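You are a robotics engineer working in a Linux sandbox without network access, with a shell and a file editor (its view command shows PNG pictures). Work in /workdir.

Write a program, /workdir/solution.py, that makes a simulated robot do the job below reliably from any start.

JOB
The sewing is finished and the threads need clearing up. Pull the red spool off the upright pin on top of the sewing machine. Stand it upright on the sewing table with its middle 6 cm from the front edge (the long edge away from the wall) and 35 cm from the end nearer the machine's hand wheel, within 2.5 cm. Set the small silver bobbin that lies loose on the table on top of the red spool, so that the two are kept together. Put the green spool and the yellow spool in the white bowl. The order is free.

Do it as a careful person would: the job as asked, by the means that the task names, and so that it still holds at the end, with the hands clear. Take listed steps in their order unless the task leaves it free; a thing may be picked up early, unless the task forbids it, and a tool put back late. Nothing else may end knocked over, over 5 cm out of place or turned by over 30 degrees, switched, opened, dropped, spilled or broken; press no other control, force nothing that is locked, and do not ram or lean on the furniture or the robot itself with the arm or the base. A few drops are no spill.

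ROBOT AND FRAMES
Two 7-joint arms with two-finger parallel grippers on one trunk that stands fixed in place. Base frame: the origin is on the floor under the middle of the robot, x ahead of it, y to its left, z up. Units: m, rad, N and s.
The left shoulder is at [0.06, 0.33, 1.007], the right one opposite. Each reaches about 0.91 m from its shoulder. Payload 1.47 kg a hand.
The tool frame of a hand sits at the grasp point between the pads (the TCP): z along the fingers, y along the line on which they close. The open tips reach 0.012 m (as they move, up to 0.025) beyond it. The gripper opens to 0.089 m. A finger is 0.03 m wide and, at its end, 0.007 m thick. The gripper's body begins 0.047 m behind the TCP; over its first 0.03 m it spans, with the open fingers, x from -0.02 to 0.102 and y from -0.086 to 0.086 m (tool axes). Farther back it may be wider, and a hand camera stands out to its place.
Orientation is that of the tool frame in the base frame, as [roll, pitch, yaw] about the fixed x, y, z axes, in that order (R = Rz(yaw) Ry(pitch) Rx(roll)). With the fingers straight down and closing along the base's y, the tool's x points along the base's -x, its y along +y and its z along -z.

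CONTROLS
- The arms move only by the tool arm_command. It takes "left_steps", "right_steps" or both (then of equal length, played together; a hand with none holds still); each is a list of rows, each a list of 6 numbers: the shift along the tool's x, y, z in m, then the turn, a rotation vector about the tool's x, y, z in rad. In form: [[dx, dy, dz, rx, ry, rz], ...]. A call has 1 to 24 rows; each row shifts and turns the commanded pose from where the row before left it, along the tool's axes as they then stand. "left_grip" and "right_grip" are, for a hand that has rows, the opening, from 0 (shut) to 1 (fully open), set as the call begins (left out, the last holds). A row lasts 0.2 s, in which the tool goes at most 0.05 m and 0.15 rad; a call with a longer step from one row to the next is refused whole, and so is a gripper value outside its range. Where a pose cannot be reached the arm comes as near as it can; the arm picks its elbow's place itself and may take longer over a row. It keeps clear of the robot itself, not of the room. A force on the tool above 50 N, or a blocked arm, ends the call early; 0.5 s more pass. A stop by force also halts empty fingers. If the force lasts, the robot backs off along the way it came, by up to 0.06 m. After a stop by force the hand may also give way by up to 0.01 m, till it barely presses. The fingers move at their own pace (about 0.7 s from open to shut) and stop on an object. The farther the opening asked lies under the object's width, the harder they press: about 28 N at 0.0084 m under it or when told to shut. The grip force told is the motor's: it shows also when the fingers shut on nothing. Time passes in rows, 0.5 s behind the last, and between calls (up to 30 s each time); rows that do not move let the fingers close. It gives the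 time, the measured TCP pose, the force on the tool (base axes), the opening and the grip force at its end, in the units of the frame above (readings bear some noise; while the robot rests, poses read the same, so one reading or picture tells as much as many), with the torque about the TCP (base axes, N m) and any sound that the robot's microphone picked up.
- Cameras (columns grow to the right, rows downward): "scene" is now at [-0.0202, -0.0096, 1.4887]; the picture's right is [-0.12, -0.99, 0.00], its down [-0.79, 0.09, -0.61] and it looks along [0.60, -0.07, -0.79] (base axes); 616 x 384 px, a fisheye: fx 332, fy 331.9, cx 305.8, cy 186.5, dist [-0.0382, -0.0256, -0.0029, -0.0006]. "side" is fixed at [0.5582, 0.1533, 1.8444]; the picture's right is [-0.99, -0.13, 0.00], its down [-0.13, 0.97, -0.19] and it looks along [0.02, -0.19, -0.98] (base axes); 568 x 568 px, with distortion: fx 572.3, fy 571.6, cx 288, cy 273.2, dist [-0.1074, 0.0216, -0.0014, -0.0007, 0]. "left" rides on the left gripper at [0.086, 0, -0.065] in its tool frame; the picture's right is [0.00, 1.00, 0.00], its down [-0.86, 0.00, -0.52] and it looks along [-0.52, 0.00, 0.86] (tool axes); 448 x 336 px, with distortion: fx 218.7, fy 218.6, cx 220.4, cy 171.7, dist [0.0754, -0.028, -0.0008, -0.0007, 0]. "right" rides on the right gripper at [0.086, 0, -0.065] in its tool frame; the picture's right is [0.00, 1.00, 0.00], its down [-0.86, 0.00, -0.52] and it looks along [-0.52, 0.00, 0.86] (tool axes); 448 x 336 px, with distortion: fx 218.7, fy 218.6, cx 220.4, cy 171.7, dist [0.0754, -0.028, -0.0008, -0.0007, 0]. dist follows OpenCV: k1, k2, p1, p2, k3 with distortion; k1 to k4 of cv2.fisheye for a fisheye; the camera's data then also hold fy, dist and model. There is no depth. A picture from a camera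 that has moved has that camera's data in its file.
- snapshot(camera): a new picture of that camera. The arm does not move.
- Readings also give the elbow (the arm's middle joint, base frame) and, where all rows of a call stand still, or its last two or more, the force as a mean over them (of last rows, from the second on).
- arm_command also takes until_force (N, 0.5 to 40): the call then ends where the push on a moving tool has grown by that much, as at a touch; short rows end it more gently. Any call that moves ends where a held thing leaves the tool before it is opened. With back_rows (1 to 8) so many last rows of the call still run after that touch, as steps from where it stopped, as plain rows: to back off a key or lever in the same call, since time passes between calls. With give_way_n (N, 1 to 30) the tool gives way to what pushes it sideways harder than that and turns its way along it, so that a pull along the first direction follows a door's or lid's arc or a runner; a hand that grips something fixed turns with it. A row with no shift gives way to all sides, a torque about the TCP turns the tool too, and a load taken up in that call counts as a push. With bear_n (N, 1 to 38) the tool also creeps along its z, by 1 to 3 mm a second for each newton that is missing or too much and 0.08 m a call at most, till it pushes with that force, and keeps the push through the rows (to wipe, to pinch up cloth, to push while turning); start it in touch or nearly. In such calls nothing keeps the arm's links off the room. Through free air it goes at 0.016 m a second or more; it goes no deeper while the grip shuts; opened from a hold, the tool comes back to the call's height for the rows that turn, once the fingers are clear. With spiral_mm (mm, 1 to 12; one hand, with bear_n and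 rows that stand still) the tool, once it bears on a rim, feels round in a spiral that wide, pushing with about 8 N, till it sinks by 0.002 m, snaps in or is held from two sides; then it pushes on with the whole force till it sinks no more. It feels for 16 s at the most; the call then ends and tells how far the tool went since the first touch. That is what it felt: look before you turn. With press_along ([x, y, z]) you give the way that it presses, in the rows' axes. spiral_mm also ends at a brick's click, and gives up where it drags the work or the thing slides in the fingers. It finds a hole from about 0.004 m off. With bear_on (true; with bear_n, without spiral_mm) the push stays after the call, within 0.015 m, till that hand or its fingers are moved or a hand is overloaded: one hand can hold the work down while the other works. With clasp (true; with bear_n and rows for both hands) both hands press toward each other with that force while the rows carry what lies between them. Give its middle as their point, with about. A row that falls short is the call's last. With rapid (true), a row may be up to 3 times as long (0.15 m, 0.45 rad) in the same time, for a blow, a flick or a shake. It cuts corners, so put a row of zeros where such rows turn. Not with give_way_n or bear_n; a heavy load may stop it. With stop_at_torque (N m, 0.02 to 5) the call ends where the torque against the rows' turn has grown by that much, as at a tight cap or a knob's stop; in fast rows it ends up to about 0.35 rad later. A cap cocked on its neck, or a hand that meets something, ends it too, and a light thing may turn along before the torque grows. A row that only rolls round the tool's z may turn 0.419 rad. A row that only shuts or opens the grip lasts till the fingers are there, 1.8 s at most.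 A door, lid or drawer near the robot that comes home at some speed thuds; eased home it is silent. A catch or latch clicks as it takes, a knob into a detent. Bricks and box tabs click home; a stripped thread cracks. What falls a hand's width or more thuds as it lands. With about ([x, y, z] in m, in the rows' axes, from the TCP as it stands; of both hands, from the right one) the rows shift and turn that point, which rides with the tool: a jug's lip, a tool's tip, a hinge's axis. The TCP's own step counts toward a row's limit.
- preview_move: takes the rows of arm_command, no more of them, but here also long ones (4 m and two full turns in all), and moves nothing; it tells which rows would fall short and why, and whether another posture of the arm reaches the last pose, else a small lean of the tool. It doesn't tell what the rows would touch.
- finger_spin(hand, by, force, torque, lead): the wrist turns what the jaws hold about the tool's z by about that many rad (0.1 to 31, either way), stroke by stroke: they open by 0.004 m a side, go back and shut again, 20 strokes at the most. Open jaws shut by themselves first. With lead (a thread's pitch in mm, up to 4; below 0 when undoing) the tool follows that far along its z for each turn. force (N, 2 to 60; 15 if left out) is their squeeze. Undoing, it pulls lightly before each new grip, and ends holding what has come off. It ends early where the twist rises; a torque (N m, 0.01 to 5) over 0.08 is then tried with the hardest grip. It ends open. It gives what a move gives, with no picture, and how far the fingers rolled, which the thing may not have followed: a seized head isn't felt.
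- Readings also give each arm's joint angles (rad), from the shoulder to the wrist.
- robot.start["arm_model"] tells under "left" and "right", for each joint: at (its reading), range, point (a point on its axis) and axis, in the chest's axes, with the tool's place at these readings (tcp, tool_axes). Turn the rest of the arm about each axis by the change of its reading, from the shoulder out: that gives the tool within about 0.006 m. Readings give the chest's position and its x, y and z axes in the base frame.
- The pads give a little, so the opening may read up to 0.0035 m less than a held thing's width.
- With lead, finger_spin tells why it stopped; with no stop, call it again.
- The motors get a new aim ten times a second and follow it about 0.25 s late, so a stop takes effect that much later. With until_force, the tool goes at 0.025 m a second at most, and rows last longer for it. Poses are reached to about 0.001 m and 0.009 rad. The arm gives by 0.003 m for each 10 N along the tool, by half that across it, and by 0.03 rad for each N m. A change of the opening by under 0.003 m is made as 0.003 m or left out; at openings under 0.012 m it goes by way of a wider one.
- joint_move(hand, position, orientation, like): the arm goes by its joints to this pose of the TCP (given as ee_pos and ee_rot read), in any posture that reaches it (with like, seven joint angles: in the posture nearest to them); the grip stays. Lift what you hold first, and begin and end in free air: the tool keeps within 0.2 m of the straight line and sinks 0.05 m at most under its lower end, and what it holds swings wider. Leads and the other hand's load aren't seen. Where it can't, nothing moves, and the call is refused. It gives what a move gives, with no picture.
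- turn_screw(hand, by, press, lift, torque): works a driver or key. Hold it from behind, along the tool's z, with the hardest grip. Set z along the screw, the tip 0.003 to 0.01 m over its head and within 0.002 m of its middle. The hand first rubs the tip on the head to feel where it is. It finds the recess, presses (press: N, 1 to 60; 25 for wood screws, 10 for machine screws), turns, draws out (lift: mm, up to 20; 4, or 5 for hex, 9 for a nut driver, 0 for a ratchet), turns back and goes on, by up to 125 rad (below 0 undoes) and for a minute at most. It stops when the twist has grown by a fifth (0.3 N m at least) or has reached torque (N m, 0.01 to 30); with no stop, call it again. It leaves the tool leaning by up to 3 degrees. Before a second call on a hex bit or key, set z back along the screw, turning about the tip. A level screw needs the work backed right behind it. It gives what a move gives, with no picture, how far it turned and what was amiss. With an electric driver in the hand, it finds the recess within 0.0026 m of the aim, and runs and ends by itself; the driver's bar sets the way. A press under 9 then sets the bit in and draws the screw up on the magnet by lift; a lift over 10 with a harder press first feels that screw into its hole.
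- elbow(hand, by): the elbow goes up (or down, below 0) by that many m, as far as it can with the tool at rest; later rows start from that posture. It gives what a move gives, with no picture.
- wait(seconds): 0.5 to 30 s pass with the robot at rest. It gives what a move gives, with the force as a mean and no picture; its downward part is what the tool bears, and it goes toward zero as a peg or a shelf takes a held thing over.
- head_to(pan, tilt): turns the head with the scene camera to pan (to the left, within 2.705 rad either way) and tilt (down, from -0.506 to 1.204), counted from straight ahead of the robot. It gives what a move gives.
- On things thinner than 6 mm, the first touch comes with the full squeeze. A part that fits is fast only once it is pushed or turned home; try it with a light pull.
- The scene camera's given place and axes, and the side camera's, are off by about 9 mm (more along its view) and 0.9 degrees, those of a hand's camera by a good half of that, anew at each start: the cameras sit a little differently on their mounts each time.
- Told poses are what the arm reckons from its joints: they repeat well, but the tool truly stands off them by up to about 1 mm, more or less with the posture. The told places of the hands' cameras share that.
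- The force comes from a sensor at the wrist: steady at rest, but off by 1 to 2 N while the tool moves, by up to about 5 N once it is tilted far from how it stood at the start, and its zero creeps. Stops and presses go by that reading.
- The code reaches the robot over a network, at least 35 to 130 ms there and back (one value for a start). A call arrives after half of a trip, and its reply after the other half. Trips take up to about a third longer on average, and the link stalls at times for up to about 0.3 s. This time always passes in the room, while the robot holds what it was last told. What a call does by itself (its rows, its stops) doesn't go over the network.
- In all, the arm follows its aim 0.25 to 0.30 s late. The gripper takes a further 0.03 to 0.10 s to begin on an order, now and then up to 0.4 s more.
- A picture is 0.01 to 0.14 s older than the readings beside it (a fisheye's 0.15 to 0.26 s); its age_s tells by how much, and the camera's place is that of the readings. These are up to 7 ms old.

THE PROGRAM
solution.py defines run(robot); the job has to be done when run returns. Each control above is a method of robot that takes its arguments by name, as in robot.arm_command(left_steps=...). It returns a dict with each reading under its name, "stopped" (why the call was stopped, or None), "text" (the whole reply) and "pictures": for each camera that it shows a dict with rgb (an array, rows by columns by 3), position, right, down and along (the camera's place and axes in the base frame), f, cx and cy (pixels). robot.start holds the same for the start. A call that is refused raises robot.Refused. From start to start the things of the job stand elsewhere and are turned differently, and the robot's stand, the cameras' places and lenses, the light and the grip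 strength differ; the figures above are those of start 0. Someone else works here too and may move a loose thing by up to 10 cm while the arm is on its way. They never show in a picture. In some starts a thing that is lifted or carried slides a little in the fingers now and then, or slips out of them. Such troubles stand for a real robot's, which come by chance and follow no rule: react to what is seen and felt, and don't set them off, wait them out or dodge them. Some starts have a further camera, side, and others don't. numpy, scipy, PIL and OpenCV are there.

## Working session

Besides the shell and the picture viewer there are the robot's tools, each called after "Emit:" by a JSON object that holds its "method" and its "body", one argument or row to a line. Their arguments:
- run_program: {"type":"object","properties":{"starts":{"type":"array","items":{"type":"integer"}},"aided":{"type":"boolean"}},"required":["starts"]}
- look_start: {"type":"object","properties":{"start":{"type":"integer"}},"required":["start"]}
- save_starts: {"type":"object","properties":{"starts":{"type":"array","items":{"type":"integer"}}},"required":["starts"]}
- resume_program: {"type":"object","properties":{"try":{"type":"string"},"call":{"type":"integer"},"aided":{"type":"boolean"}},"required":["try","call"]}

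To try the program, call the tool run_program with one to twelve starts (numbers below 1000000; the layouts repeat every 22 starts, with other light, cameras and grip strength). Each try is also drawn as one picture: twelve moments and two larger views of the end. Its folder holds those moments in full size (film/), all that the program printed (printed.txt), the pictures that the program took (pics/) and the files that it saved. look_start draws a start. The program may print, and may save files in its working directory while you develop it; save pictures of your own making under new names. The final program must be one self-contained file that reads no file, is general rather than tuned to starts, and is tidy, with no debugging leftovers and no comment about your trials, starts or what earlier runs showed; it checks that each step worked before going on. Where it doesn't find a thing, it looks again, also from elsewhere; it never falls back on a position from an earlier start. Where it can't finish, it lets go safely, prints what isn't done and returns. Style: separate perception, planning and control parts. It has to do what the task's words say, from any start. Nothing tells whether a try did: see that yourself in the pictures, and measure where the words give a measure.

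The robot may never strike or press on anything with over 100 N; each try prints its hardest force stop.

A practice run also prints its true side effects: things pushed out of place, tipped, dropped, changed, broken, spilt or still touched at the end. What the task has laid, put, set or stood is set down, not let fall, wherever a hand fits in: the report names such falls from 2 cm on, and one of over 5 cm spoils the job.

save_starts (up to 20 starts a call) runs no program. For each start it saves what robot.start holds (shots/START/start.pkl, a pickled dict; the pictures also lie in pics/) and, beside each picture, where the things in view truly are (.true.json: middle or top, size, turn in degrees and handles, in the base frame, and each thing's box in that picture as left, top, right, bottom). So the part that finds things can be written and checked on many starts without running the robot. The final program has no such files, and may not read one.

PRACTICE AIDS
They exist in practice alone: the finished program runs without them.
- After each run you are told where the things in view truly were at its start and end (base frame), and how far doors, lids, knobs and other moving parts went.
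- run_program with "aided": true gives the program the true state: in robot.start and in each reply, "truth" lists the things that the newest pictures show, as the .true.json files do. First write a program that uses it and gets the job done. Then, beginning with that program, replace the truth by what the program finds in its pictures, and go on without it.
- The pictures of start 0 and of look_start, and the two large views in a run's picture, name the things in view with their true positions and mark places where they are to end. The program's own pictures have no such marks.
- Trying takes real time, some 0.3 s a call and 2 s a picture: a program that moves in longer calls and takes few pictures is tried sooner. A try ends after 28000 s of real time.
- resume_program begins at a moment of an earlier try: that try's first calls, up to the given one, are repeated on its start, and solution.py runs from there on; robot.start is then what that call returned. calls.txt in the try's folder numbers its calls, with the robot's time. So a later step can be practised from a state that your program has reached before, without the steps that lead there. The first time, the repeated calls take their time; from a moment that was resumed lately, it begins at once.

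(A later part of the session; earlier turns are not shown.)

```bash
cd /workdir; cat src/a_head.py src/b_model.py
```

```text
"""Clear up the threads at a sewing table.

The green and the yellow spool go into the bowl, the red spool goes from the machine's pin to
its spot on the table, and the bobbin goes on top of the red spool.

Parts: models (shapes of the furniture, the things and the hand), perception (camera
calibration against the table's edges, finding things), planning (grasps, placements, routes),
control (moves, touch, grip) and the job itself.

Perception and planning work in the table frame. Its origin lies on the table top under the
machine's spool pin, x points to the wall, y away from the hand wheel and z up. A hand's pose is
[x, y, z, azimuth, tilt]: the jaws close along a level line, and the fingers lean by the tilt
from straight down toward the azimuth, with the camera on the far side.
"""
import heapq
import itertools
import math
from dataclasses import dataclass, field, replace

import cv2
import numpy as np
from scipy import ndimage
from scipy.optimize import least_squares
from scipy.sparse.csgraph import dijkstra
from scipy.spatial.transform import Rotation

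UP = np.array([0.0, 0.0, 1.0])
HANDS = ("right", "left")


class Trouble(Exception):
    """A step did not work; the job looks again and goes on from what it sees."""


# ======================================================================================
# Models
# ======================================================================================

def heading(azimuth):
    return np.array([math.cos(azimuth), math.sin(azimuth), 0.0])


def wrap(angle):
    return (angle + math.pi) % math.tau - math.pi


def circle(centre, axis, radius, count=20):
    u = np.cross(axis, UP if abs(axis[2]) < 0.9 else heading(0.0))
    u /= np.linalg.norm(u)
    angles = np.linspace(0, math.tau, count, endpoint=False)[:, None]
    return centre + radius * (np.cos(angles) * u + np.sin(angles) * np.cross(axis, u))


class Box:
    def __init__(self, xs, ys, zs):
        low, high = np.array([xs, ys, zs], float).T
        self.centre, self.half = (low + high) / 2, (high - low) / 2
        self.outline = np.array(list(itertools.product(xs, ys, zs)), float)

    def distance(self, points):
        gap = np.abs(points - self.centre) - self.half
        return np.linalg.norm(np.maximum(gap, 0), axis=-1) + np.minimum(gap.max(-1), 0)


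class Cylinder:
    def __init__(self, start, end, radius):
        start, end = np.array(start, float), np.array(end, float)
        self.centre, self.half = (start + end) / 2, np.linalg.norm(end - start) / 2
        self.axis, self.radius = (end - self.centre) / self.half, radius
        self.outline = np.vstack([circle(point, self.axis, radius) for point in (start, end)])

    def distance(self, points):
        offset = points - self.centre
        along = offset @ self.axis
        across = np.sqrt(np.maximum((offset ** 2).sum(-1) - along ** 2, 0)) - self.radius
        along = np.abs(along) - self.half
        inside = np.minimum(np.maximum(along, across), 0)
        return np.hypot(np.maximum(along, 0), np.maximum(across, 0)) + inside


class Bowl:
    RADIUS, HEIGHT, FLOOR, WALL = 0.067, 0.068, 0.019, 0.004
    PROFILE = np.array([(0.0, 0.015), (0.034, 0.015), (0.05, 0.026), (0.06, 0.043), (0.065, 0.065)])

    name, axis = "bowl", UP

    def __init__(self, xy):
        self.centre = np.array([xy[0], xy[1], 0.0])
        self.rim = circle(self.centre + self.HEIGHT * UP, UP, self.RADIUS, 40)
        self.outline = np.vstack([circle(self.centre + z * UP, UP, r, 40) for r, z in
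                                  ((self.RADIUS, self.HEIGHT), (0.06, 0.04), (0.032, 0.0))])

    def distance(self, points):
        offset = points - self.centre
        r, z = np.hypot(offset[..., 0], offset[..., 1]), offset[..., 2]
        nearest = np.inf
        for (r0, z0), (dr, dz) in zip(self.PROFILE, np.diff(self.PROFILE, axis=0)):
            share = np.clip(((r - r0) * dr + (z - z0) * dz) / (dr ** 2 + dz ** 2), 0, 1)
            nearest = np.minimum(nearest, np.hypot(r - r0 - share * dr, z - z0 - share * dz))
        return nearest - self.WALL

    def solid(self, margin=0.0):
        grown = Bowl(self.centre)
        grown.outline = np.vstack([self.outline + margin * heading(a) for a in np.arange(4) * math.pi / 2])
        return grown

    def holds(self, point):
        return np.linalg.norm((point - self.centre)[:2]) < 0.055 and point[2] < self.HEIGHT


@dataclass(frozen=True)
class Kind:
    radius: float
    half: float        # half its length
    cap: float         # how far a cap stands out at its top
    width: float       # between the jaws when held
    tip_height: float  # of the finger tips over its foot when it is gripped upright
    tilt: float        # of the fingers that suits it best
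    slide: float       # how far it can slide down between the pads and still be held


SPOOL = Kind(radius=0.015, half=0.0235, cap=0.0045, width=0.0272, tip_height=0.019, tilt=0.6, slide=0.028)
BOBBIN = Kind(radius=0.0105, half=0.006, cap=0.0, width=0.0207, tip_height=0.002, tilt=0.75, slide=0.01)
SPOOLS = ("green", "yellow", "red")


@dataclass
class Thing:
    name: str
    centre: np.ndarray
    axis: np.ndarray = field(default_factory=UP.copy)  # from its foot to its top

    @property
    def kind(self):
        return SPOOL if self.name in SPOOLS else BOBBIN

    @property
    def upright(self):
        return (self.axis[2] if self.kind is SPOOL else abs(self.axis[2])) > 0.9

    @property
    def bottom(self):
        level = math.hypot(*self.axis[:2])
        return self.centre[2] - self.kind.half * abs(self.axis[2]) - self.kind.radius * level

    @property
    def width(self):
        """Between the jaws, for a thing in the tool frame."""
        return 2 * self.kind.half if abs(self.axis[1]) > 0.9 else self.kind.width

    def at(self, along):
        return self.centre + along * self.axis

    def solid(self, margin=0.0):
        half = self.kind.half + margin
        return Cylinder(self.at(-half), self.at(half + self.kind.cap), self.kind.radius + margin)

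    def in_tool(self, pose):
        axes = tool_axes(pose)
        return Thing(self.name, (self.centre - pose[:3]) @ axes, self.axis @ axes)

    def gripped(self, pose):
        """The thing in the tool frame, once the jaws have centred it and turned it square."""
        held = self.in_tool(pose)
        axis = held.axis * ((0, 1, 0) if abs(held.axis[1]) > 0.9 else (1, 0, 1))
        return Thing(self.name, held.centre * (1, 0, 1), axis / np.linalg.norm(axis))

    def from_tool(self, pose):
        axes = tool_axes(pose)
        return Thing(self.name, pose[:3] + axes @ self.centre, axes @ self.axis)


def displacement(thing, other):
    """How far apart two poses of a thing are."""
    turn = np.linalg.norm(thing.axis - other.axis if thing.name == "red" else np.cross(thing.axis, other.axis))
    return np.linalg.norm(thing.centre - other.centre) + SPOOL.radius * turn


USUAL_TABLE_HEIGHT = 0.76
TABLE_X, TABLE_Y = (-0.24, 0.24), (-0.37, 0.59)
PLATE_X, PLATE_Y, PLATE_TOP = (-0.09, 0.09), (-0.13, 0.26), 0.004
PIN_SEAT = 0.208  # height of a spool's foot on the pin
RED_SPOT = np.array([TABLE_X[0] + 0.06, TABLE_Y[0] + 0.35, 0.0])

TABLE = Box(TABLE_X, TABLE_Y, (-0.3, 0.0))
PLATE = Box(np.add(PLATE_X, (-0.001, 0.001)), np.add(PLATE_Y, (-0.001, 0.001)), (-0.1, PLATE_TOP))
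BOLTS = [Cylinder((x, y, 0.0), (x, y, 0.008), 0.009)
         for x in (-0.075, 0.075) for y in (-0.1125, 0.04)]
MACHINE = [
    Cylinder((0, -0.06, 0), (0, -0.06, 0.16), 0.033),          # pillar
    Box((-0.071, -0.02), (-0.079, -0.039), (0.084, 0.104)),    # bobbin winder
    Cylinder((0, -0.11, 0.175), (0, 0.18, 0.175), 0.028),      # arm
    Box((-0.045, 0.035), (0.165, 0.255), (0.0, 0.21)),         # head, needle and lever
    Cylinder((0, -0.137, 0.175), (0, -0.115, 0.175), 0.076),   # hand wheel
    Cylinder((0, -0.195, 0.11), (0, -0.13, 0.11), 0.011),      # crank
    Cylinder((0, 0, 0.19), (0, 0, 0.221), 0.021),              # seat of the pin
]
ROOM = [
    Box((0.24, 0.6), (-2, 2), (-1, 2)),                        # wall
    Box((0.07, 0.3), (-0.1, 0.33), (0.34, 0.7)),               # cabinet over the machine
    Box((-0.16, 0.03), (-0.6, -0.46), (0.1, 0.16)),            # nose of the ironing board
    Box((-0.28, 0.2), (-1.5, -0.56), (-1, 0.16)),              # ironing board
    Box((-0.3, 0.3), (0.6, 1.5), (-1, 0.22)),                  # shelf beside the table
]


def within(point, xs, ys, margin=0.0):
    return (xs[0] - margin <= point[0] <= xs[1] + margin
            and ys[0] - margin <= point[1] <= ys[1] + margin)


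def ground_height(point):
    return PLATE_TOP if within(point, PLATE_X, PLATE_Y) else 0.0


def stands_on_table(spool):
    return spool is not None and spool.upright and spool.bottom < 0.01


def tool_axes(poses):
    """The tool's axes, as columns, for one pose or an array of them."""
    poses = np.asarray(poses, float)
    ca, sa, ct, st = (f(poses[..., i]) for i in (3, 4) for f in (np.cos, np.sin))
    x = np.stack([ca * ct, sa * ct, st], -1)
    y = np.stack([sa, -ca, np.zeros_like(ca)], -1)
    z = np.stack([ca * st, sa * st, -ct], -1)
    return np.stack([x, y, z], -1)


def shifted(pose, shift):
    return pose + np.r_[shift, 0.0, 0.0]


FINGER_HALF_WIDTH = 0.015
CAMERA_IN_TOOL = np.array([0.086, 0.0, -0.065])
WRIST_BACK, WRIST_OFFSET = 0.247, 0.076


def finger_tip(opening):
    """How far the tips reach beyond the TCP; the linkage pushes them out as they close."""
    return math.sqrt(0.055 ** 2 - (opening / 2 - 0.009) ** 2) - 0.0303


def finger_outlines(opening):
    """Corners of the fingers' tips and roots in the tool frame."""
    tip, half = finger_tip(opening), FINGER_HALF_WIDTH
    return [Box((-half, half), (side * opening / 2, side * (opening / 2 + thick)), zs).outline
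            for side in (-1, 1)
            for thick, zs in ((0.007, (tip - 0.02, tip)), (0.012, (tip - 0.04, tip - 0.016)),
                              (0.036, (tip - 0.075, tip - 0.04)))]


def hand_spheres(opening):
    """Spheres (x, y, z, radius) in the tool frame that cover the hand and any wrist posture."""
    tip, gap = finger_tip(opening), opening / 2
    link = np.linspace((gap + 0.003, tip - 0.043), (0.043 + 0.36 * opening, -0.045 - 0.2 * opening), 4)
    spheres = []
    for side in (-1, 1):
        for x in np.linspace(-FINGER_HALF_WIDTH, FINGER_HALF_WIDTH, 4):
            spheres += [(x, side * (gap + out), tip - back, 0.0) for out, back in
                        ((0, 0), (0.007, 0), (0, 0.01), (0.012, 0.011), (0, 0.02), (0.0145, 0.02),
                         (0, 0.03), (0.0145, 0.03))]
        spheres += [(x, side * y, z, 0.012) for x in (-0.005, 0.005) for y, z in link]
        spheres += [(0, side * y, -0.068, radius) for y, radius in ((0.01, 0.023), (0.03, 0.023), (0.05, 0.018))]
    spheres += [(*CAMERA_IN_TOOL, 0.023), (0.065, 0, -0.09, 0.012)]
    spheres += [(0, 0, z, 0.042) for z in (-0.165, -0.19, -0.215)]
    for offset, back, radius, count in ((0.046, 0.091, 0.01, 18), (0.03, 0.112, 0.026, 9), (0.03, 0.135, 0.026, 9),
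                                        (0.035, 0.22, 0.045, 8), (WRIST_OFFSET, WRIST_BACK, 0.047, 10)):
        spheres += [(*point, radius) for point in circle(-back * UP, UP, offset, count)]
    return np.array(spheres)


def held_points(held):
    """Points on a held thing, as spheres of no radius in the tool frame."""
    rings = [circle(held.at(share * held.kind.half), held.axis, held.kind.radius, 10)
             for share in (-1, 0, 1)]
    return np.pad(np.vstack(rings), ((0, 0), (0, 1)))
```

```bash
cd /workdir; cat src/c_percept.py | head -420
```

```text
# ======================================================================================
# Perception
# ======================================================================================

def ramp(value, low, high):
    return np.clip((value - low) / (high - low), 0, 1)


def hues(colour):
    """Log ratios red/green and green/blue, which do not depend on brightness."""
    logs = np.log(colour + 8.0)
    return logs[..., 0] - logs[..., 1], logs[..., 1] - logs[..., 2]


def warmth(colour):
    return sum(hues(colour))


def thread_share(colour, name):
    """How surely each pixel shows thread of that colour, from 0 to 1."""
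    rg, gb = hues(colour)
    if name == "green":
        return ramp(-rg, 0.08, 0.28) * ramp(gb, -0.05, 0.1)
    if name == "yellow":
        return ramp(gb - rg, 0.22, 0.48) * ramp(rg, -0.05, 0.08) * ramp(gb, 0.4, 0.55)
    return ramp(rg - gb, 0.35, 0.7) * ramp(rg, 0.45, 0.6)


def white_share(colour, level):
    """How surely each pixel is white, given the picture's usual brightness."""
    return ramp(colour.min(-1) / level, 0.75, 1.25)


def climb(score, start, steps, halvings):
    """Pattern search for the best score."""
    point, steps = np.array(start, float), np.array(steps, float)
    best = score(point)
    for _ in range(halvings + 1):
        for _ in range(12):
            trials = point + np.vstack([np.diag(steps), -np.diag(steps)])
            scores = [score(trial) for trial in trials]
            if max(scores) <= best:
                break
            best, point = max(scores), trials[int(np.argmax(scores))]
        steps /= 2
    return best, point


class Calibration:
    """The table's pose in the base frame and how each camera truly sits on its mount."""

    CAMERAS = ("scene",) + HANDS
    SPREAD = np.array([[0.008, 0.008, 0.012] + [0.016] * 3] + [[0.004, 0.004, 0.008] + [0.007] * 3] * 2)

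    def __init__(self):
        self.table = np.array([0.0, 0.0, USUAL_TABLE_HEIGHT, 0.0])  # x, y, z, yaw
        self.mounts = np.zeros((3, 6))                              # shift and turn, camera axes
        self.sightings = []

    def frame(self):
        return self.table[:3], Rotation.from_euler("z", self.table[3]).as_matrix()

    def camera_pose(self, view):
        origin, axes = self.frame()
        mount = self.mounts[self.CAMERAS.index(view.camera)]
        position = view.told_position + view.told_axes @ mount[:3]
        turned = view.told_axes @ Rotation.from_rotvec(mount[3:]).as_matrix()
        return (position - origin) @ axes, axes.T @ turned

    def locate_table(self, view):
        """Search a wide view for the wooden top with the machine's dark plate on it."""
        self.table, self.sightings = np.array([0.0, 0.0, USUAL_TABLE_HEIGHT, 0.0]), []
        patch = Patch(view, (0.8, 0.0, 0.0), 1.2, 0.005)
        wood = ndimage.uniform_filter(ramp(warmth(patch.colour), 0.25, 0.45) * patch.valid, 3)
        points, normals = edge_samples(view.position, 0.03, every=True)[:2]
        grid = np.array(list(itertools.product(np.arange(0.5, 1.1, 0.01), np.arange(-0.4, 0.5, 0.01))))
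        best = -1.0
        for yaw in np.radians(np.arange(-24, 25, 3)):
            turn = Rotation.from_euler("z", yaw).as_matrix()[:2, :2]
            inside, outside = (
                patch.look_up(wood, grid[:, None] + (points + side * normals)[:, :2] @ turn.T)
                for side in (0.018, -0.018))
            scores = (inside - outside).mean(1)
            if scores.max() > best:
                best, found = scores.max(), (*grid[scores.argmax()], USUAL_TABLE_HEIGHT, yaw)
        self.table = np.array(found)
        return best > 0.3

    def add(self, view, solids):
        """Refine the calibration with the edges of the table and the plate in this view."""
        self.sightings.append(Sighting(view, solids))
        same = [sighting for sighting in self.sightings if sighting.view.camera == view.camera]
        fresh = len(same) <= 3
        for span in (0.024, 0.012, 0.006) if fresh else (0.006,):
            for sighting in same if fresh else same[-1:]:
                sighting.find_edges(span)
            self.solve(span)

    def misfit(self, values):
        """Errors of the edges and the parameters' offsets from their priors, in units of spread."""
        self.table, self.mounts = values[:4], values[4:].reshape(3, 6)
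        edges = np.concatenate([sighting.errors() for sighting in self.sightings])
        return edges, np.r_[(self.table[2] - USUAL_TABLE_HEIGHT) / 0.004, (self.mounts / self.SPREAD).ravel()]

    def solve(self, span):
        """Gauss-Newton steps that weigh outlying edges down ever more."""
        values = np.r_[self.table, self.mounts.ravel()]
        for scale in np.geomspace(span / 0.002, 1.0, 5):
            edges, priors = self.misfit(values)
            errors = np.r_[edges, priors]
            slopes = np.array([np.concatenate(self.misfit(values + 1e-5 * unit)) - errors
                               for unit in np.eye(len(values))]) / 1e-5
            weighted = slopes * np.r_[0.5 / (1 + (edges / scale) ** 2), np.ones(len(priors))]
            values = values - np.linalg.solve(weighted @ slopes.T + 400 * np.eye(len(values)), weighted @ errors)
        self.misfit(values)


class View:
    """One picture, with its camera placed in the table frame by the current calibration."""

    def __init__(self, camera, picture, calibration, hand_solids=()):
        self.camera, self.calibration, self.hand_solids = camera, calibration, hand_solids
        self.image = cv2.GaussianBlur(np.asarray(picture["rgb"], np.float32), (0, 0), 0.6)
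        self.level = float(np.median(self.image.max(-1)))
        self.told_position = np.array(picture["position"], float)
        told = np.column_stack([picture[key] for key in ("right", "down", "along")])
        self.told_axes = Rotation.from_matrix(told).as_matrix()
        self.focal = np.array([picture["f"], picture.get("fy", picture["f"])], float)
        self.middle = np.array([picture["cx"], picture["cy"]], float)
        self.lens = np.array(picture.get("dist", np.zeros(5)), float)
        self.fisheye = picture.get("model") == "fisheye"

    @property
    def position(self):
        return self.calibration.camera_pose(self)[0]

    def in_camera(self, points):
        position, axes = self.calibration.camera_pose(self)
        return (points - position) @ axes

    def project(self, points):
        """Pixels of the points, and whether each lies in the picture."""
        local = self.in_camera(points)
        flat = local[..., :2] / np.maximum(local[..., 2:], 1e-4)
        r = np.maximum(np.linalg.norm(flat, axis=-1, keepdims=True), 1e-9)
        if self.fisheye:
            angle = np.arctan(r)
            bent = flat / r * angle * np.polyval([*self.lens[::-1], 1], angle ** 2)
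        else:
            k1, k2, p1, p2, k3 = self.lens
            bent = flat * (np.polyval([k3, k2, k1, 1], r ** 2) + 2 * flat @ [[p2], [p1]])
            bent += r ** 2 * [p2, p1]
        pixels = bent * self.focal + self.middle
        size = np.array(self.image.shape[1::-1])
        return pixels, (r[..., 0] < 1.6) & ((pixels > 1) & (pixels < size - 2)).all(-1)

    def colours(self, points):
        """Colours at a two-dimensional array of points, and whether each lies in the picture."""
        pixels, inside = self.project(points)
        pixels = np.where(inside[..., None], pixels, 0).astype(np.float32)
        return cv2.remap(self.image, pixels, None, cv2.INTER_LINEAR), inside

    def slant(self, point):
        """Angle between the vertical and the line of sight to a point."""
        offset = self.position - point
        return math.atan2(math.hypot(*offset[:2]), offset[2])

    def blur(self, point):
        """How far off a place may be that is measured in this view."""
        pixel = np.linalg.norm(self.position - point) / self.focal[0]
        return (0.001 + pixel) / max(math.cos(self.slant(point)), 0.2) ** 2

    def sees(self, solid, others):
        """The share of a solid that lies in the picture and is not hidden by the others."""
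        if self.position[2] < solid.outline[:, 2].max() + 0.02:
            return 0.0
        patch = Patch(self, solid.centre, 0.09, 0.0015, others)
        outline = patch.fill(patch.blank(), solid.outline) > 0
        return (outline & patch.valid).sum() / max(outline.sum(), 1)

    def finger_outlines(self):
        origin, axes = self.calibration.frame()
        return [(outline - origin) @ axes for outline in self.hand_solids]


class Patch:
    """A view redrawn on a square of a level plane, as if seen from straight above."""

    def __init__(self, view, centre, half, step, solids=()):
        self.view, self.height, self.step = view, centre[2], step
        self.eye = view.position
        self.corner = np.array(centre[:2]) - half
        ticks = np.arange(0, 2 * half, step)
        self.xy = self.corner + np.stack(np.meshgrid(ticks, ticks), -1)
        self.colour, self.valid = view.colours(
            np.dstack([self.xy, np.full(self.xy.shape[:2], self.height)]))
        hidden = self.blank()
        for outline in [solid.outline for solid in solids] + view.finger_outlines():
            low, high = outline[:, 2].min(), outline[:, 2].max()
            if high > self.height + 0.003 and low < self.eye[2]:
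                self.fill(hidden, np.c_[outline[:, :2], np.maximum(outline[:, 2], self.height)])
        self.valid &= cv2.dilate(hidden, None, iterations=math.ceil(0.002 / step)) == 0

    def blank(self):
        return np.zeros(self.valid.shape, np.uint8)

    def cells(self, points):
        """Grid coordinates at which the points are seen."""
        drop = np.maximum(self.eye[2] - points[..., 2:], 0.004)
        seen = self.eye + (points - self.eye) * (self.eye[2] - self.height) / drop
        return (seen[..., :2] - self.corner) / self.step

    def fill(self, canvas, points, value=1):
        corners = np.round(np.clip(self.cells(points), -3e4, 3e4) * 8).astype(np.int32)
        return cv2.fillConvexPoly(canvas, cv2.convexHull(corners), value, shift=3)

    def look_up(self, layer, xy):
        cells = np.clip(np.round((xy - self.corner) / self.step).astype(int), 0, len(layer) - 1)
        return layer[cells[..., 1], cells[..., 0]]

    def covers(self, xs, ys, margin=0.0):
        x, y = self.xy[..., 0], self.xy[..., 1]
        return (x > xs[0] - margin) & (x < xs[1] + margin) & (y > ys[0] - margin) & (y < ys[1] + margin)

    def surroundings(self, outline, gap):
        """The visible part of a band that runs around an outline at some gap."""
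        distance = ndimage.distance_transform_edt(outline == 0) * self.step
        return self.valid & (distance > gap) & (distance < gap + 0.007)

    def raised(self, xy, height):
        """The point at that height which is seen at xy in the patch."""
        share = (self.eye[2] - height) / (self.eye[2] - self.height)
        return np.r_[self.eye[:2] + (xy - self.eye[:2]) * share, height]


def edge_samples(eye, spacing, every=False):
    """Points on the outlines of the table and the plate, with level normals toward the wood."""
    points, normals = [], []
    for bounds, wood_inside in (((TABLE_X, TABLE_Y), True), ((PLATE_X, PLATE_Y), False)):
        for across, end in itertools.product((0, 1), (0, 1)):
            inward = np.eye(3)[across] * (1 - 2 * end)
            line = bounds[across][end]
            eye_inside = (eye[across] - line) * inward[across] > 0
            if wood_inside and not (eye_inside or every):
                continue
            height = -0.004 if wood_inside else PLATE_TOP if eye_inside else 0.0015
            low, high = bounds[1 - across]
            for along in np.arange(low + 0.015, high - 0.012, spacing * (2 if wood_inside else 1)):
                points.append((line, along, height) if across == 0 else (along, line, height))
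                normals.append(inward if wood_inside else -inward)
    return np.array(points), np.array(normals)


class Sighting:
    """Lines of sight of one view to where the wood ends, each paired with a modelled edge."""

    def __init__(self, view, solids):
        self.view, self.solids = view, solids
        self.rays = self.points = self.normals = np.zeros((0, 3))

    def find_edges(self, span):
        view = self.view
        points, normals = edge_samples(view.position, 0.02)
        pixel = np.linalg.norm(points - view.position, axis=1) / view.focal[0]
        offsets = np.linspace(-1, 1, 61) * (span + 3 * pixel[:, None])
        lines = points[:, None] + offsets[..., None] * normals[:, None]
        strips = [view.colours(lines + shift * np.cross(normals, UP)[:, None])
                  for shift in np.linspace(-0.006, 0.006, 7)]
        colour = np.mean([strip[0] for strip in strips], 0)
        plan = Patch(view, (0.0, 0.11, 0.0), 0.52, 0.004, self.solids)
        usable = (strips[3][1] & plan.look_up(plan.valid, lines[..., :2])).all(1)
        other, wood = colour[:, :8].mean(1), colour[:, -8:].mean(1)
        usable &= (warmth(wood) > 0.1) & (warmth(wood) - warmth(other) > 0.12)
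        ratio = np.maximum(other[:, 0] / (other[:, 2] + 1), 1.0)
        profile = colour[..., 0] - ratio[:, None] * colour[..., 2]
        found = []
        for index in np.flatnonzero(usable):
            blur = pixel[index] / (offsets[index, 1] - offsets[index, 0])
            slope = ndimage.gaussian_filter1d(profile[index], blur, order=1, mode="nearest")
            weights = np.maximum(slope - 0.5 * slope.max(), 0)
            weights *= np.abs(np.arange(len(slope)) - slope.argmax()) < 3 * blur
            found.append((weights + 1e-9) @ lines[index] / (weights + 1e-9).sum())
        rays = view.in_camera(np.reshape(found, (-1, 3)))
        self.rays = rays / np.linalg.norm(rays, axis=1, keepdims=True)
        self.points, self.normals = points[usable], normals[usable]

    def errors(self):
        position, axes = self.view.calibration.camera_pose(self.view)
        rays = self.rays @ axes.T
        lengths = (self.points[:, 2] - position[2]) / rays[:, 2]
        errors = ((position + lengths[:, None] * rays - self.points) * self.normals).sum(1)
        return errors / np.hypot(0.0006, 0.6 * lengths / self.view.focal[0])


def blobs(patch, mask):
    """Middle and area of each connected part of a mask, the largest first."""
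    count, _, stats, middles = cv2.connectedComponentsWithStats(mask.astype(np.uint8))
    order = sorted(range(1, count), key=lambda index: -stats[index, cv2.CC_STAT_AREA])
    return [(patch.corner + middles[index] * patch.step,
             stats[index, cv2.CC_STAT_AREA] * patch.step ** 2) for index in order]


class SpoolFit:
    """Scores poses of a spool by how well its outline explains a patch."""

    # Flange, thread and cap, each as rings of (distance from the spool's middle, radius).
    PARTS = (((-0.0235, 0.0145), (-0.0215, 0.0145)),
             ((-0.0215, 0.0112), (-0.0145, 0.0133), (0.0195, 0.0133), (0.025, 0.0098)),
             ((0.025, 0.008), (0.028, 0.008)))

    def __init__(self, patch, name, on_white=False):
        self.patch = patch
        self.thread = (2 * thread_share(patch.colour, name) - 1) * patch.valid
        white = 2 * white_share(patch.colour, patch.view.level) - 1
        self.cap = white * patch.valid * (0.0 if on_white else 1.0)
        self.flange = np.maximum(self.cap, 0)

    def labels(self, spool):
        ring = circle(0.0, spool.axis, 1.0)
        canvas = self.patch.blank()
        parts = list(enumerate(self.PARTS, 1))
        for label, rings in parts if spool.axis @ (self.patch.eye - spool.centre) > 0 else parts[::-1]:
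            self.patch.fill(canvas, np.vstack([spool.at(z) + r * ring for z, r in rings]), label)
        return canvas

    def score(self, spool):
        labels = self.labels(spool)
        return sum(layer[labels == label].sum()
                   for label, layer in enumerate((self.flange, self.thread, self.cap), 1))

    def explained(self, spool):
        """The share of the thread in the patch that lies within the spool's outline."""
        return (self.labels(spool)[self.thread > 0] > 0).sum() / max((self.thread > 0).sum(), 1)

    def quality(self, spool):
        """How well the thread fills its outline and nothing around it, and the share that is visible."""
        labels = self.labels(spool)
        inside, around = self.patch.valid & (labels == 2), self.patch.surroundings(labels, 0.004)
        if not inside.any():
            return 0.0, 0.0
        stray = (self.thread[around] > 0).sum() / max(around.sum(), 1)
        return (self.thread[inside] > 0).mean() - stray, inside.sum() / (labels == 2).sum()


def fit_spool(view, name, point, support, solids, bowl=None, known=None):
    """Fit a standing or lying spool around a point; gives it and the share of it that is seen."""
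    patch = Patch(view, point, 0.055, 0.0006 if view.camera in HANDS else 0.0012, solids)
    if bowl is not None:
        patch.valid &= patch.fill(patch.blank(), bowl.rim) > 0
    fit = SpoolFit(patch, name, on_white=bowl is not None)

    def standing(values):
        return Thing(name, np.r_[values, support + SPOOL.half])

    def lying(values):
        return Thing(name, np.r_[values[:2], support + 0.0143], heading(values[2]))

    score, values = climb(lambda v: fit.score(standing(v)),
                          patch.raised(point[:2], support + SPOOL.half)[:2], (0.004, 0.004), 4)
    spool = standing(values)
    # Seen aslant, a spool that lies along the line of sight looks much like a standing one.
    doubt = 0.03 if view.camera in HANDS else 0.3
    if known is not None and not known.upright and np.linalg.norm((known.centre - spool.centre)[:2]) < 0.02:
        doubt = -doubt
    elif support == PIN_SEAT or (view.camera not in HANDS and fit.explained(spool) > 0.9):
        doubt = math.inf
    if doubt < math.inf:
        xy = patch.raised(point[:2], support + 0.0143)[:2]
        angle = max(np.arange(0, math.tau, math.tau / 16), key=lambda a: fit.score(lying([*xy, a])))
        other, values = max((climb(lambda v: fit.score(lying(v)), [*xy, a], (0.003, 0.003, 0.2), 3)
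                             for a in (angle, angle + math.pi)), key=lambda result: result[0])
        if other - score > doubt * abs(score):
            spool = lying(values)
    match, visible = fit.quality(spool)
    return (spool, visible) if match > 0.5 else (None, 0.0)


def spool_on_pin(view, name):
    seat = (PIN_SEAT + SPOOL.half) * UP
    if view.position[2] > seat[2] + 0.05:
        patch = Patch(view, seat, 0.035, 0.001)
        for xy, area in blobs(patch, patch.valid & (thread_share(patch.colour, name) > 0.5))[:1]:
            spool, visible = fit_spool(view, name, np.r_[xy, seat[2]], PIN_SEAT, ())
            if spool is not None and area > 2e-4 and np.linalg.norm(spool.centre[:2]) < 0.012:
                return spool, visible
    return None, 0.0


def find_spool(plan, name, known, bowl, solids, others):
    """A spool in the bowl or on the table, and the share of it that is seen."""
    view = plan.view
    mask = plan.valid & plan.covers(TABLE_X, TABLE_Y, 0.03) & (thread_share(plan.colour, name) > 0.5)
    for xy, area in blobs(plan, ndimage.binary_opening(mask, np.ones((2, 2))))[:3]:
        if not 1.2e-4 < area < 4e-3:
            continue
        point = plan.raised(xy, Bowl.FLOOR + SPOOL.half)
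        if bowl is not None and bowl.holds(point):
            spool, visible = fit_spool(view, name, point, Bowl.FLOOR, solids + others, bowl, known)
            return (spool, visible) if spool is not None else (Thing(name, point), 0.5)
        hiding = solids + ([] if bowl is None else [bowl])
        spool, visible = fit_spool(view, name, np.r_[xy, plan.height], ground_height(xy), hiding, None, known)
        if spool is not None and within(spool.centre, TABLE_X, TABLE_Y, 0.01):
            return spool, visible
    return None, 0.0


def outline_contrast(patch, points, gap):
    """Mean colour step across a closed outline, and the share of the outline that is seen."""
    cells = patch.cells(points)
    normals = np.roll(cells, 1, 0) - np.roll(cells, -1, 0)
    normals = normals[:, ::-1] * (1, -1) / (np.linalg.norm(normals, axis=1, keepdims=True) + 1e-9)
    sides = (cells + np.array([-1, 1])[:, None, None] * normals * gap / patch.step).astype(np.float32)
    colour = cv2.remap(patch.colour, sides, None, cv2.INTER_LINEAR)
    seen = cv2.remap(patch.valid.astype(np.uint8), sides, None, cv2.INTER_NEAREST).all(0)
    steps = np.linalg.norm(np.log((colour[0] + 8) / (colour[1] + 8)), axis=1)
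    steps += 2 * np.abs(warmth(colour[0]) - warmth(colour[1]))
    return np.where(seen, np.tanh(steps), 0.2).mean(), seen.mean()


def find_bowl(view, solids, known):
```

```bash
cd /workdir; cat src/c_percept.py | tail -n +421
```

```text
    """The bowl, as a large white disc on the table, and the share of its rim that is seen."""
    patch = Patch(view, (0.0, 0.11, Bowl.HEIGHT), 0.52, 0.004, solids)
    pale = ramp(warmth(patch.colour), 0.45, 0.3) * ramp(patch.colour.min(-1) / view.level, 0.5, 0.8)
    white = (pale * (0.5 + white_share(patch.colour, view.level)) - 0.4) * patch.valid
    radius = np.hypot(*np.mgrid[-24:25, -24:25]) * patch.step
    inner, ring = radius < Bowl.RADIUS, (radius > Bowl.RADIUS) & (radius < Bowl.RADIUS + 0.02)
    response = cv2.filter2D(white.astype(np.float32), -1, inner / inner.sum() - ring / ring.sum())
    response[~patch.covers(TABLE_X, TABLE_Y, -0.02)] = 0
    if known is not None and view.camera in HANDS:  # from close by, pale cloth can pass for it
        response[np.linalg.norm(patch.xy - known.centre[:2], axis=-1) > 0.13] = 0
    if response.max() < 0.3:
        return None, 0.0
    xy = patch.xy.reshape(-1, 2)[response.argmax()]
    patch = Patch(view, (*xy, Bowl.HEIGHT), 0.11, 0.001, solids)
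    gap = max(0.002, 1.2 * np.linalg.norm(patch.eye - Bowl(xy).centre) / view.focal[0])
    starts = xy + np.array(list(itertools.product(np.arange(-0.018, 0.019, 0.003), repeat=2)))

    def contrast(values):
        return outline_contrast(patch, Bowl(values).rim, gap)

    start = max(starts, key=lambda values: contrast(values)[0])
    score, xy = climb(lambda values: contrast(values)[0], start, (0.002, 0.002), 2)
    return (Bowl(xy), contrast(xy)[1]) if score > 0.45 else (None, 0.0)


def bare_wood(patch):
    """The part of a patch in which only the table's top is to be seen."""
    top, plate = (patch.fill(patch.blank(), box.outline[1::2]) for box in (TABLE, PLATE))
    margin = math.ceil(0.002 / patch.step)
    return patch.valid & (cv2.erode(top & ~plate, None, iterations=margin) > 0)


class BobbinFit:
    """Scores poses of a bobbin by how well its outline covers what is unlike the wood.

    Lying flat, it shows a grey face. On its rim only the core is grey, and the faces are dark.
    """

    # Two flanges and the core, each as (from, to, radius) along the axis.
    CORE = (-0.005, 0.005, 0.005)
    PARTS = ((-0.006, -0.0048, BOBBIN.radius), CORE, (0.0048, 0.006, BOBBIN.radius))

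    def __init__(self, patch, xy):
        self.patch, self.wood = patch, bare_wood(patch)
        warm = warmth(patch.colour)
        near = self.wood & (np.linalg.norm(patch.xy - xy, axis=-1) < 0.012)
        usual = np.median(warm[self.wood]) if near.any() else 0.0
        self.contrast = usual - np.percentile(warm[near], 20) if near.any() else 0.0
        self.grey = (2 * ramp((usual - warm) / max(self.contrast, 0.1), 0.3, 0.7) - 1) * self.wood
        plain = np.median(patch.colour[self.wood], 0) if near.any() else 0.0
        around = cv2.medianBlur(np.where(self.wood[..., None], patch.colour, plain).astype(np.uint8), 91)
        self.greyer = (warmth(around) - warm) * self.wood
        darker = np.log((around.mean(-1) + 8) / (patch.colour.mean(-1) + 8))
        self.unlike = (2 * ramp(np.maximum(self.greyer / 0.12, darker / 0.27), 0.6, 1.4) - 1) * self.wood

    def outline(self, bobbin, parts=PARTS):
        ring, canvas = circle(0.0, bobbin.axis, 1.0), self.patch.blank()
        for *ends, radius in parts:
            self.patch.fill(canvas, np.vstack([bobbin.at(end) + radius * ring for end in ends]))
        return canvas > 0

    def evidence(self, bobbin):
        return self.grey if bobbin.upright else self.unlike

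    def score(self, bobbin):
        return self.evidence(bobbin)[self.outline(bobbin)].sum()

    def quality(self, bobbin):
        """How well it fills the outline, with wood around it, and the share that is visible."""
        outline, shown = self.outline(bobbin), self.evidence(bobbin) > 0
        inside, around = self.wood & outline, self.wood & self.patch.surroundings(outline, 0.002)
        if inside.sum() <= 0.35 * outline.sum() or not around.any():
            return 0.0, 0.0
        match, visible = shown[inside].mean() - 2 * shown[around].mean(), self.patch.valid[outline].mean()
        if bobbin.upright:
            return match * ramp(self.contrast, 0, 0.17), visible
        core = self.outline(bobbin, [self.CORE])
        grey_core = (core & (self.greyer > 0.08)).sum() / max(core.sum(), 1)
        return match * ramp(grey_core, 0.1, 0.35) * ramp(visible, 0.7, 0.95), visible


def fit_bobbin(view, point, solids, centred=False):
    """Fit a bobbin, flat or on its rim, around a point; gives it, its match and its visible share."""
    patch = Patch(view, point, 0.036, 0.0005, solids)
    fit = BobbinFit(patch, point[:2])

    def flat(values):
        return Thing("bobbin", np.r_[values, BOBBIN.half])

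    def on_rim(values):
        return Thing("bobbin", np.r_[values[:2], BOBBIN.radius], heading(values[2]))

    bobbin = flat(climb(lambda v: fit.score(flat(v)), patch.raised(point[:2], BOBBIN.half)[:2], (0.002, 0.002), 3)[1])
    if fit.quality(bobbin)[0] < 0.75:
        xy = patch.raised(point[:2], BOBBIN.radius)[:2]
        _, values = max((climb(lambda v: fit.score(on_rim(v)), [*xy, angle], (0.003, 0.003, 0.3), 3)
                         for angle in np.arange(0, math.pi, math.pi / 4)), key=lambda result: result[0])
        if fit.quality(on_rim(values))[0] > fit.quality(bobbin)[0] + 0.15:
            bobbin = on_rim(values)
    if not centred and np.linalg.norm((bobbin.centre - point)[:2]) > 0.003 and fit.quality(bobbin)[0] > 0.2:
        return fit_bobbin(view, bobbin.centre, solids, centred=True)
    return (bobbin, *fit.quality(bobbin))


def find_bobbin(view, solids):
    """The bobbin, as a small grey or dark spot on the wood, and the share of it that is seen."""
    patch = Patch(view, (-0.05, -0.03, 1.5 * BOBBIN.half), 0.36, 0.0012, solids)
    wood = bare_wood(patch) & (np.linalg.norm(patch.xy - patch.eye[:2], axis=-1) < 0.4)
    radius = np.hypot(*np.mgrid[-20:21, -20:21]) * patch.step
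    layers = np.dstack([warmth(patch.colour), 0.5 * np.log(patch.colour.mean(-1) + 8), np.ones(wood.shape)])
    means = []
    for kernel in (radius < 0.009, (radius > 0.015) & (radius < 0.024)):
        sums = cv2.filter2D((layers * wood[..., None]).astype(np.float32), -1, kernel / kernel.sum())
        means.append(np.where(sums[..., 2:] > 0.3, sums[..., :2] / (sums[..., 2:] + 1e-6), np.nan))
    for response in np.nan_to_num(means[1] - means[0]).transpose(2, 0, 1) * wood:
        peaks = np.flatnonzero((response == ndimage.maximum_filter(response, 21)) & (response > 0.08))
        fits = [fit_bobbin(view, np.r_[patch.xy.reshape(-1, 2)[peak], patch.height], solids)
                for peak in sorted(peaks, key=lambda index: -response.flat[index])[:5]]
        fits = [fit for fit in fits if fit[1] > 0.68 and fit[2] > 0.8]
        if fits:
            return max(fits, key=lambda fit: fit[1] * fit[2])[::2]
    return None, 0.0


def bobbin_on_spool(view, spool):
    """The bobbin, if a grey disc that is wider than the spool's cap lies on a standing spool."""
    top = spool.at(SPOOL.half + 2 * BOBBIN.half)
    patch = Patch(view, top, 0.036, 0.0005)
    warm = warmth(patch.colour)
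    radius = np.linalg.norm(patch.xy - top[:2], axis=-1)
    grey = patch.valid & (warm < np.percentile(warm[radius < 0.014], 15) + 0.15)

    def disc(xy):
        return circle(np.r_[xy, top[2]], UP, BOBBIN.radius, 32)

    def greyness(xy):
        return grey[patch.fill(patch.blank(), disc(xy)) > 0].mean()

    def score(xy):
        return greyness(xy) + outline_contrast(patch, disc(xy), 0.0012)[0]

    ticks = np.arange(-0.008, 0.009, 0.004)
    start = max((top[:2] + shift for shift in itertools.product(ticks, ticks)), key=score)
    best, xy = climb(score, start, (0.002, 0.002), 2)
    if greyness(xy) > 0.68 and best - greyness(xy) > 0.5:
        return Thing("bobbin", np.r_[xy, top[2] - BOBBIN.half])
    return None


def held_bobbin(view, bobbin, azimuth):
    """The bobbin in the hand, which may have slid along the pads from where it was gripped."""
    top = bobbin.centre + BOBBIN.half * UP
    patch = Patch(view, top, 0.03, 0.0004)

    def score(slide):
        rim = circle(top + slide * heading(azimuth), UP, BOBBIN.radius, 48)
        return outline_contrast(patch, rim, 0.0008)[0] - 4 * abs(slide)

    slide = max(np.arange(-0.012, 0.0121, 0.0004), key=score)
    return replace(bobbin, centre=bobbin.centre + slide * heading(azimuth)) if score(slide) > 0.33 else bobbin


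class Scene:
    """What is known of the bowl, the spools and the bobbin."""

    def __init__(self):
        self.things, self.errors = {}, {}

    @property
    def bowl(self):
        return self.things.get("bowl")

    def solids(self, *but, margin=0.0):
        return [thing.solid(margin) for name, thing in self.things.items() if name not in but]

    def expect(self, thing):
        """Take it that a thing is there until a picture shows it."""
        self.things[thing.name], self.errors[thing.name] = thing, 0.004

    def forget(self, name):
        self.things.pop(name, None)

    def note(self, view, thing, visible):
        """Keep a sighting if it is sharp enough or shows that the thing has moved."""
        if thing is None or visible < 0.4 or (view.camera in HANDS and view.blur(thing.centre) > 0.008):
            return False
        error = view.blur(thing.centre) / visible ** 2
        known = self.things.get(thing.name)
        if (known is None or error < max(self.errors[thing.name], 0.004)
                or np.linalg.norm(thing.centre - known.centre) > 2.5 * error):
            self.things[thing.name], self.errors[thing.name] = thing, error
        return True

    def update(self, view, held=None):
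        """Take in a view; gives the names of the things that it shows."""
        hiding = MACHINE + ([] if held is None else [held.solid(0.006)])
        seen = {"bowl"} if self.note(view, *find_bowl(view, hiding, self.bowl)) else set()
        plan = Patch(view, (0.0, 0.11, 0.03), 0.52, 0.002, hiding)
        for name in SPOOLS:
            if held is None or name != held.name:
                found = spool_on_pin(view, name) if name == "red" else (None, 0.0)
                if found[0] is None:
                    found = find_spool(plan, name, self.things.get(name), self.bowl, hiding, self.solids(name, "bowl"))
                if self.note(view, *found):
                    seen.add(name)
        if view.camera in HANDS and (held is None or held.name != "bobbin"):
            if self.note(view, *self.seek_bobbin(view, hiding)):
                seen.add("bobbin")
        return seen

    def seek_bobbin(self, view, hiding):
        """Look where the bobbin was and, if it has gone, all over the table and on the red spool."""
        red, known = self.things.get("red"), self.things.get("bobbin")
        stacked = None
        top_in_view = (stands_on_table(red) and view.slant(red.centre) < 0.65
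                       and view.sees(red.solid(), hiding + self.solids("red", "bobbin")) > 0.9)
        hiding = hiding + self.solids("bobbin", margin=0.002)
        if known is not None and known.bottom < SPOOL.half:
            if view.blur(known.centre) > 0.006:
                return None, 0.0
            bobbin, match, visible = fit_bobbin(view, known.centre, hiding)
            if match > 0.5:
                return bobbin, visible
            if view.sees(known.solid(), hiding) < 0.9:
                return None, 0.0
        elif known is not None and stands_on_table(red) and not top_in_view:
            return None, 0.0
        elif top_in_view:
            stacked = bobbin_on_spool(view, red)
        if stacked is not None:
            return stacked, 1.0
        self.forget("bobbin")
        return find_bobbin(view, hiding)
```

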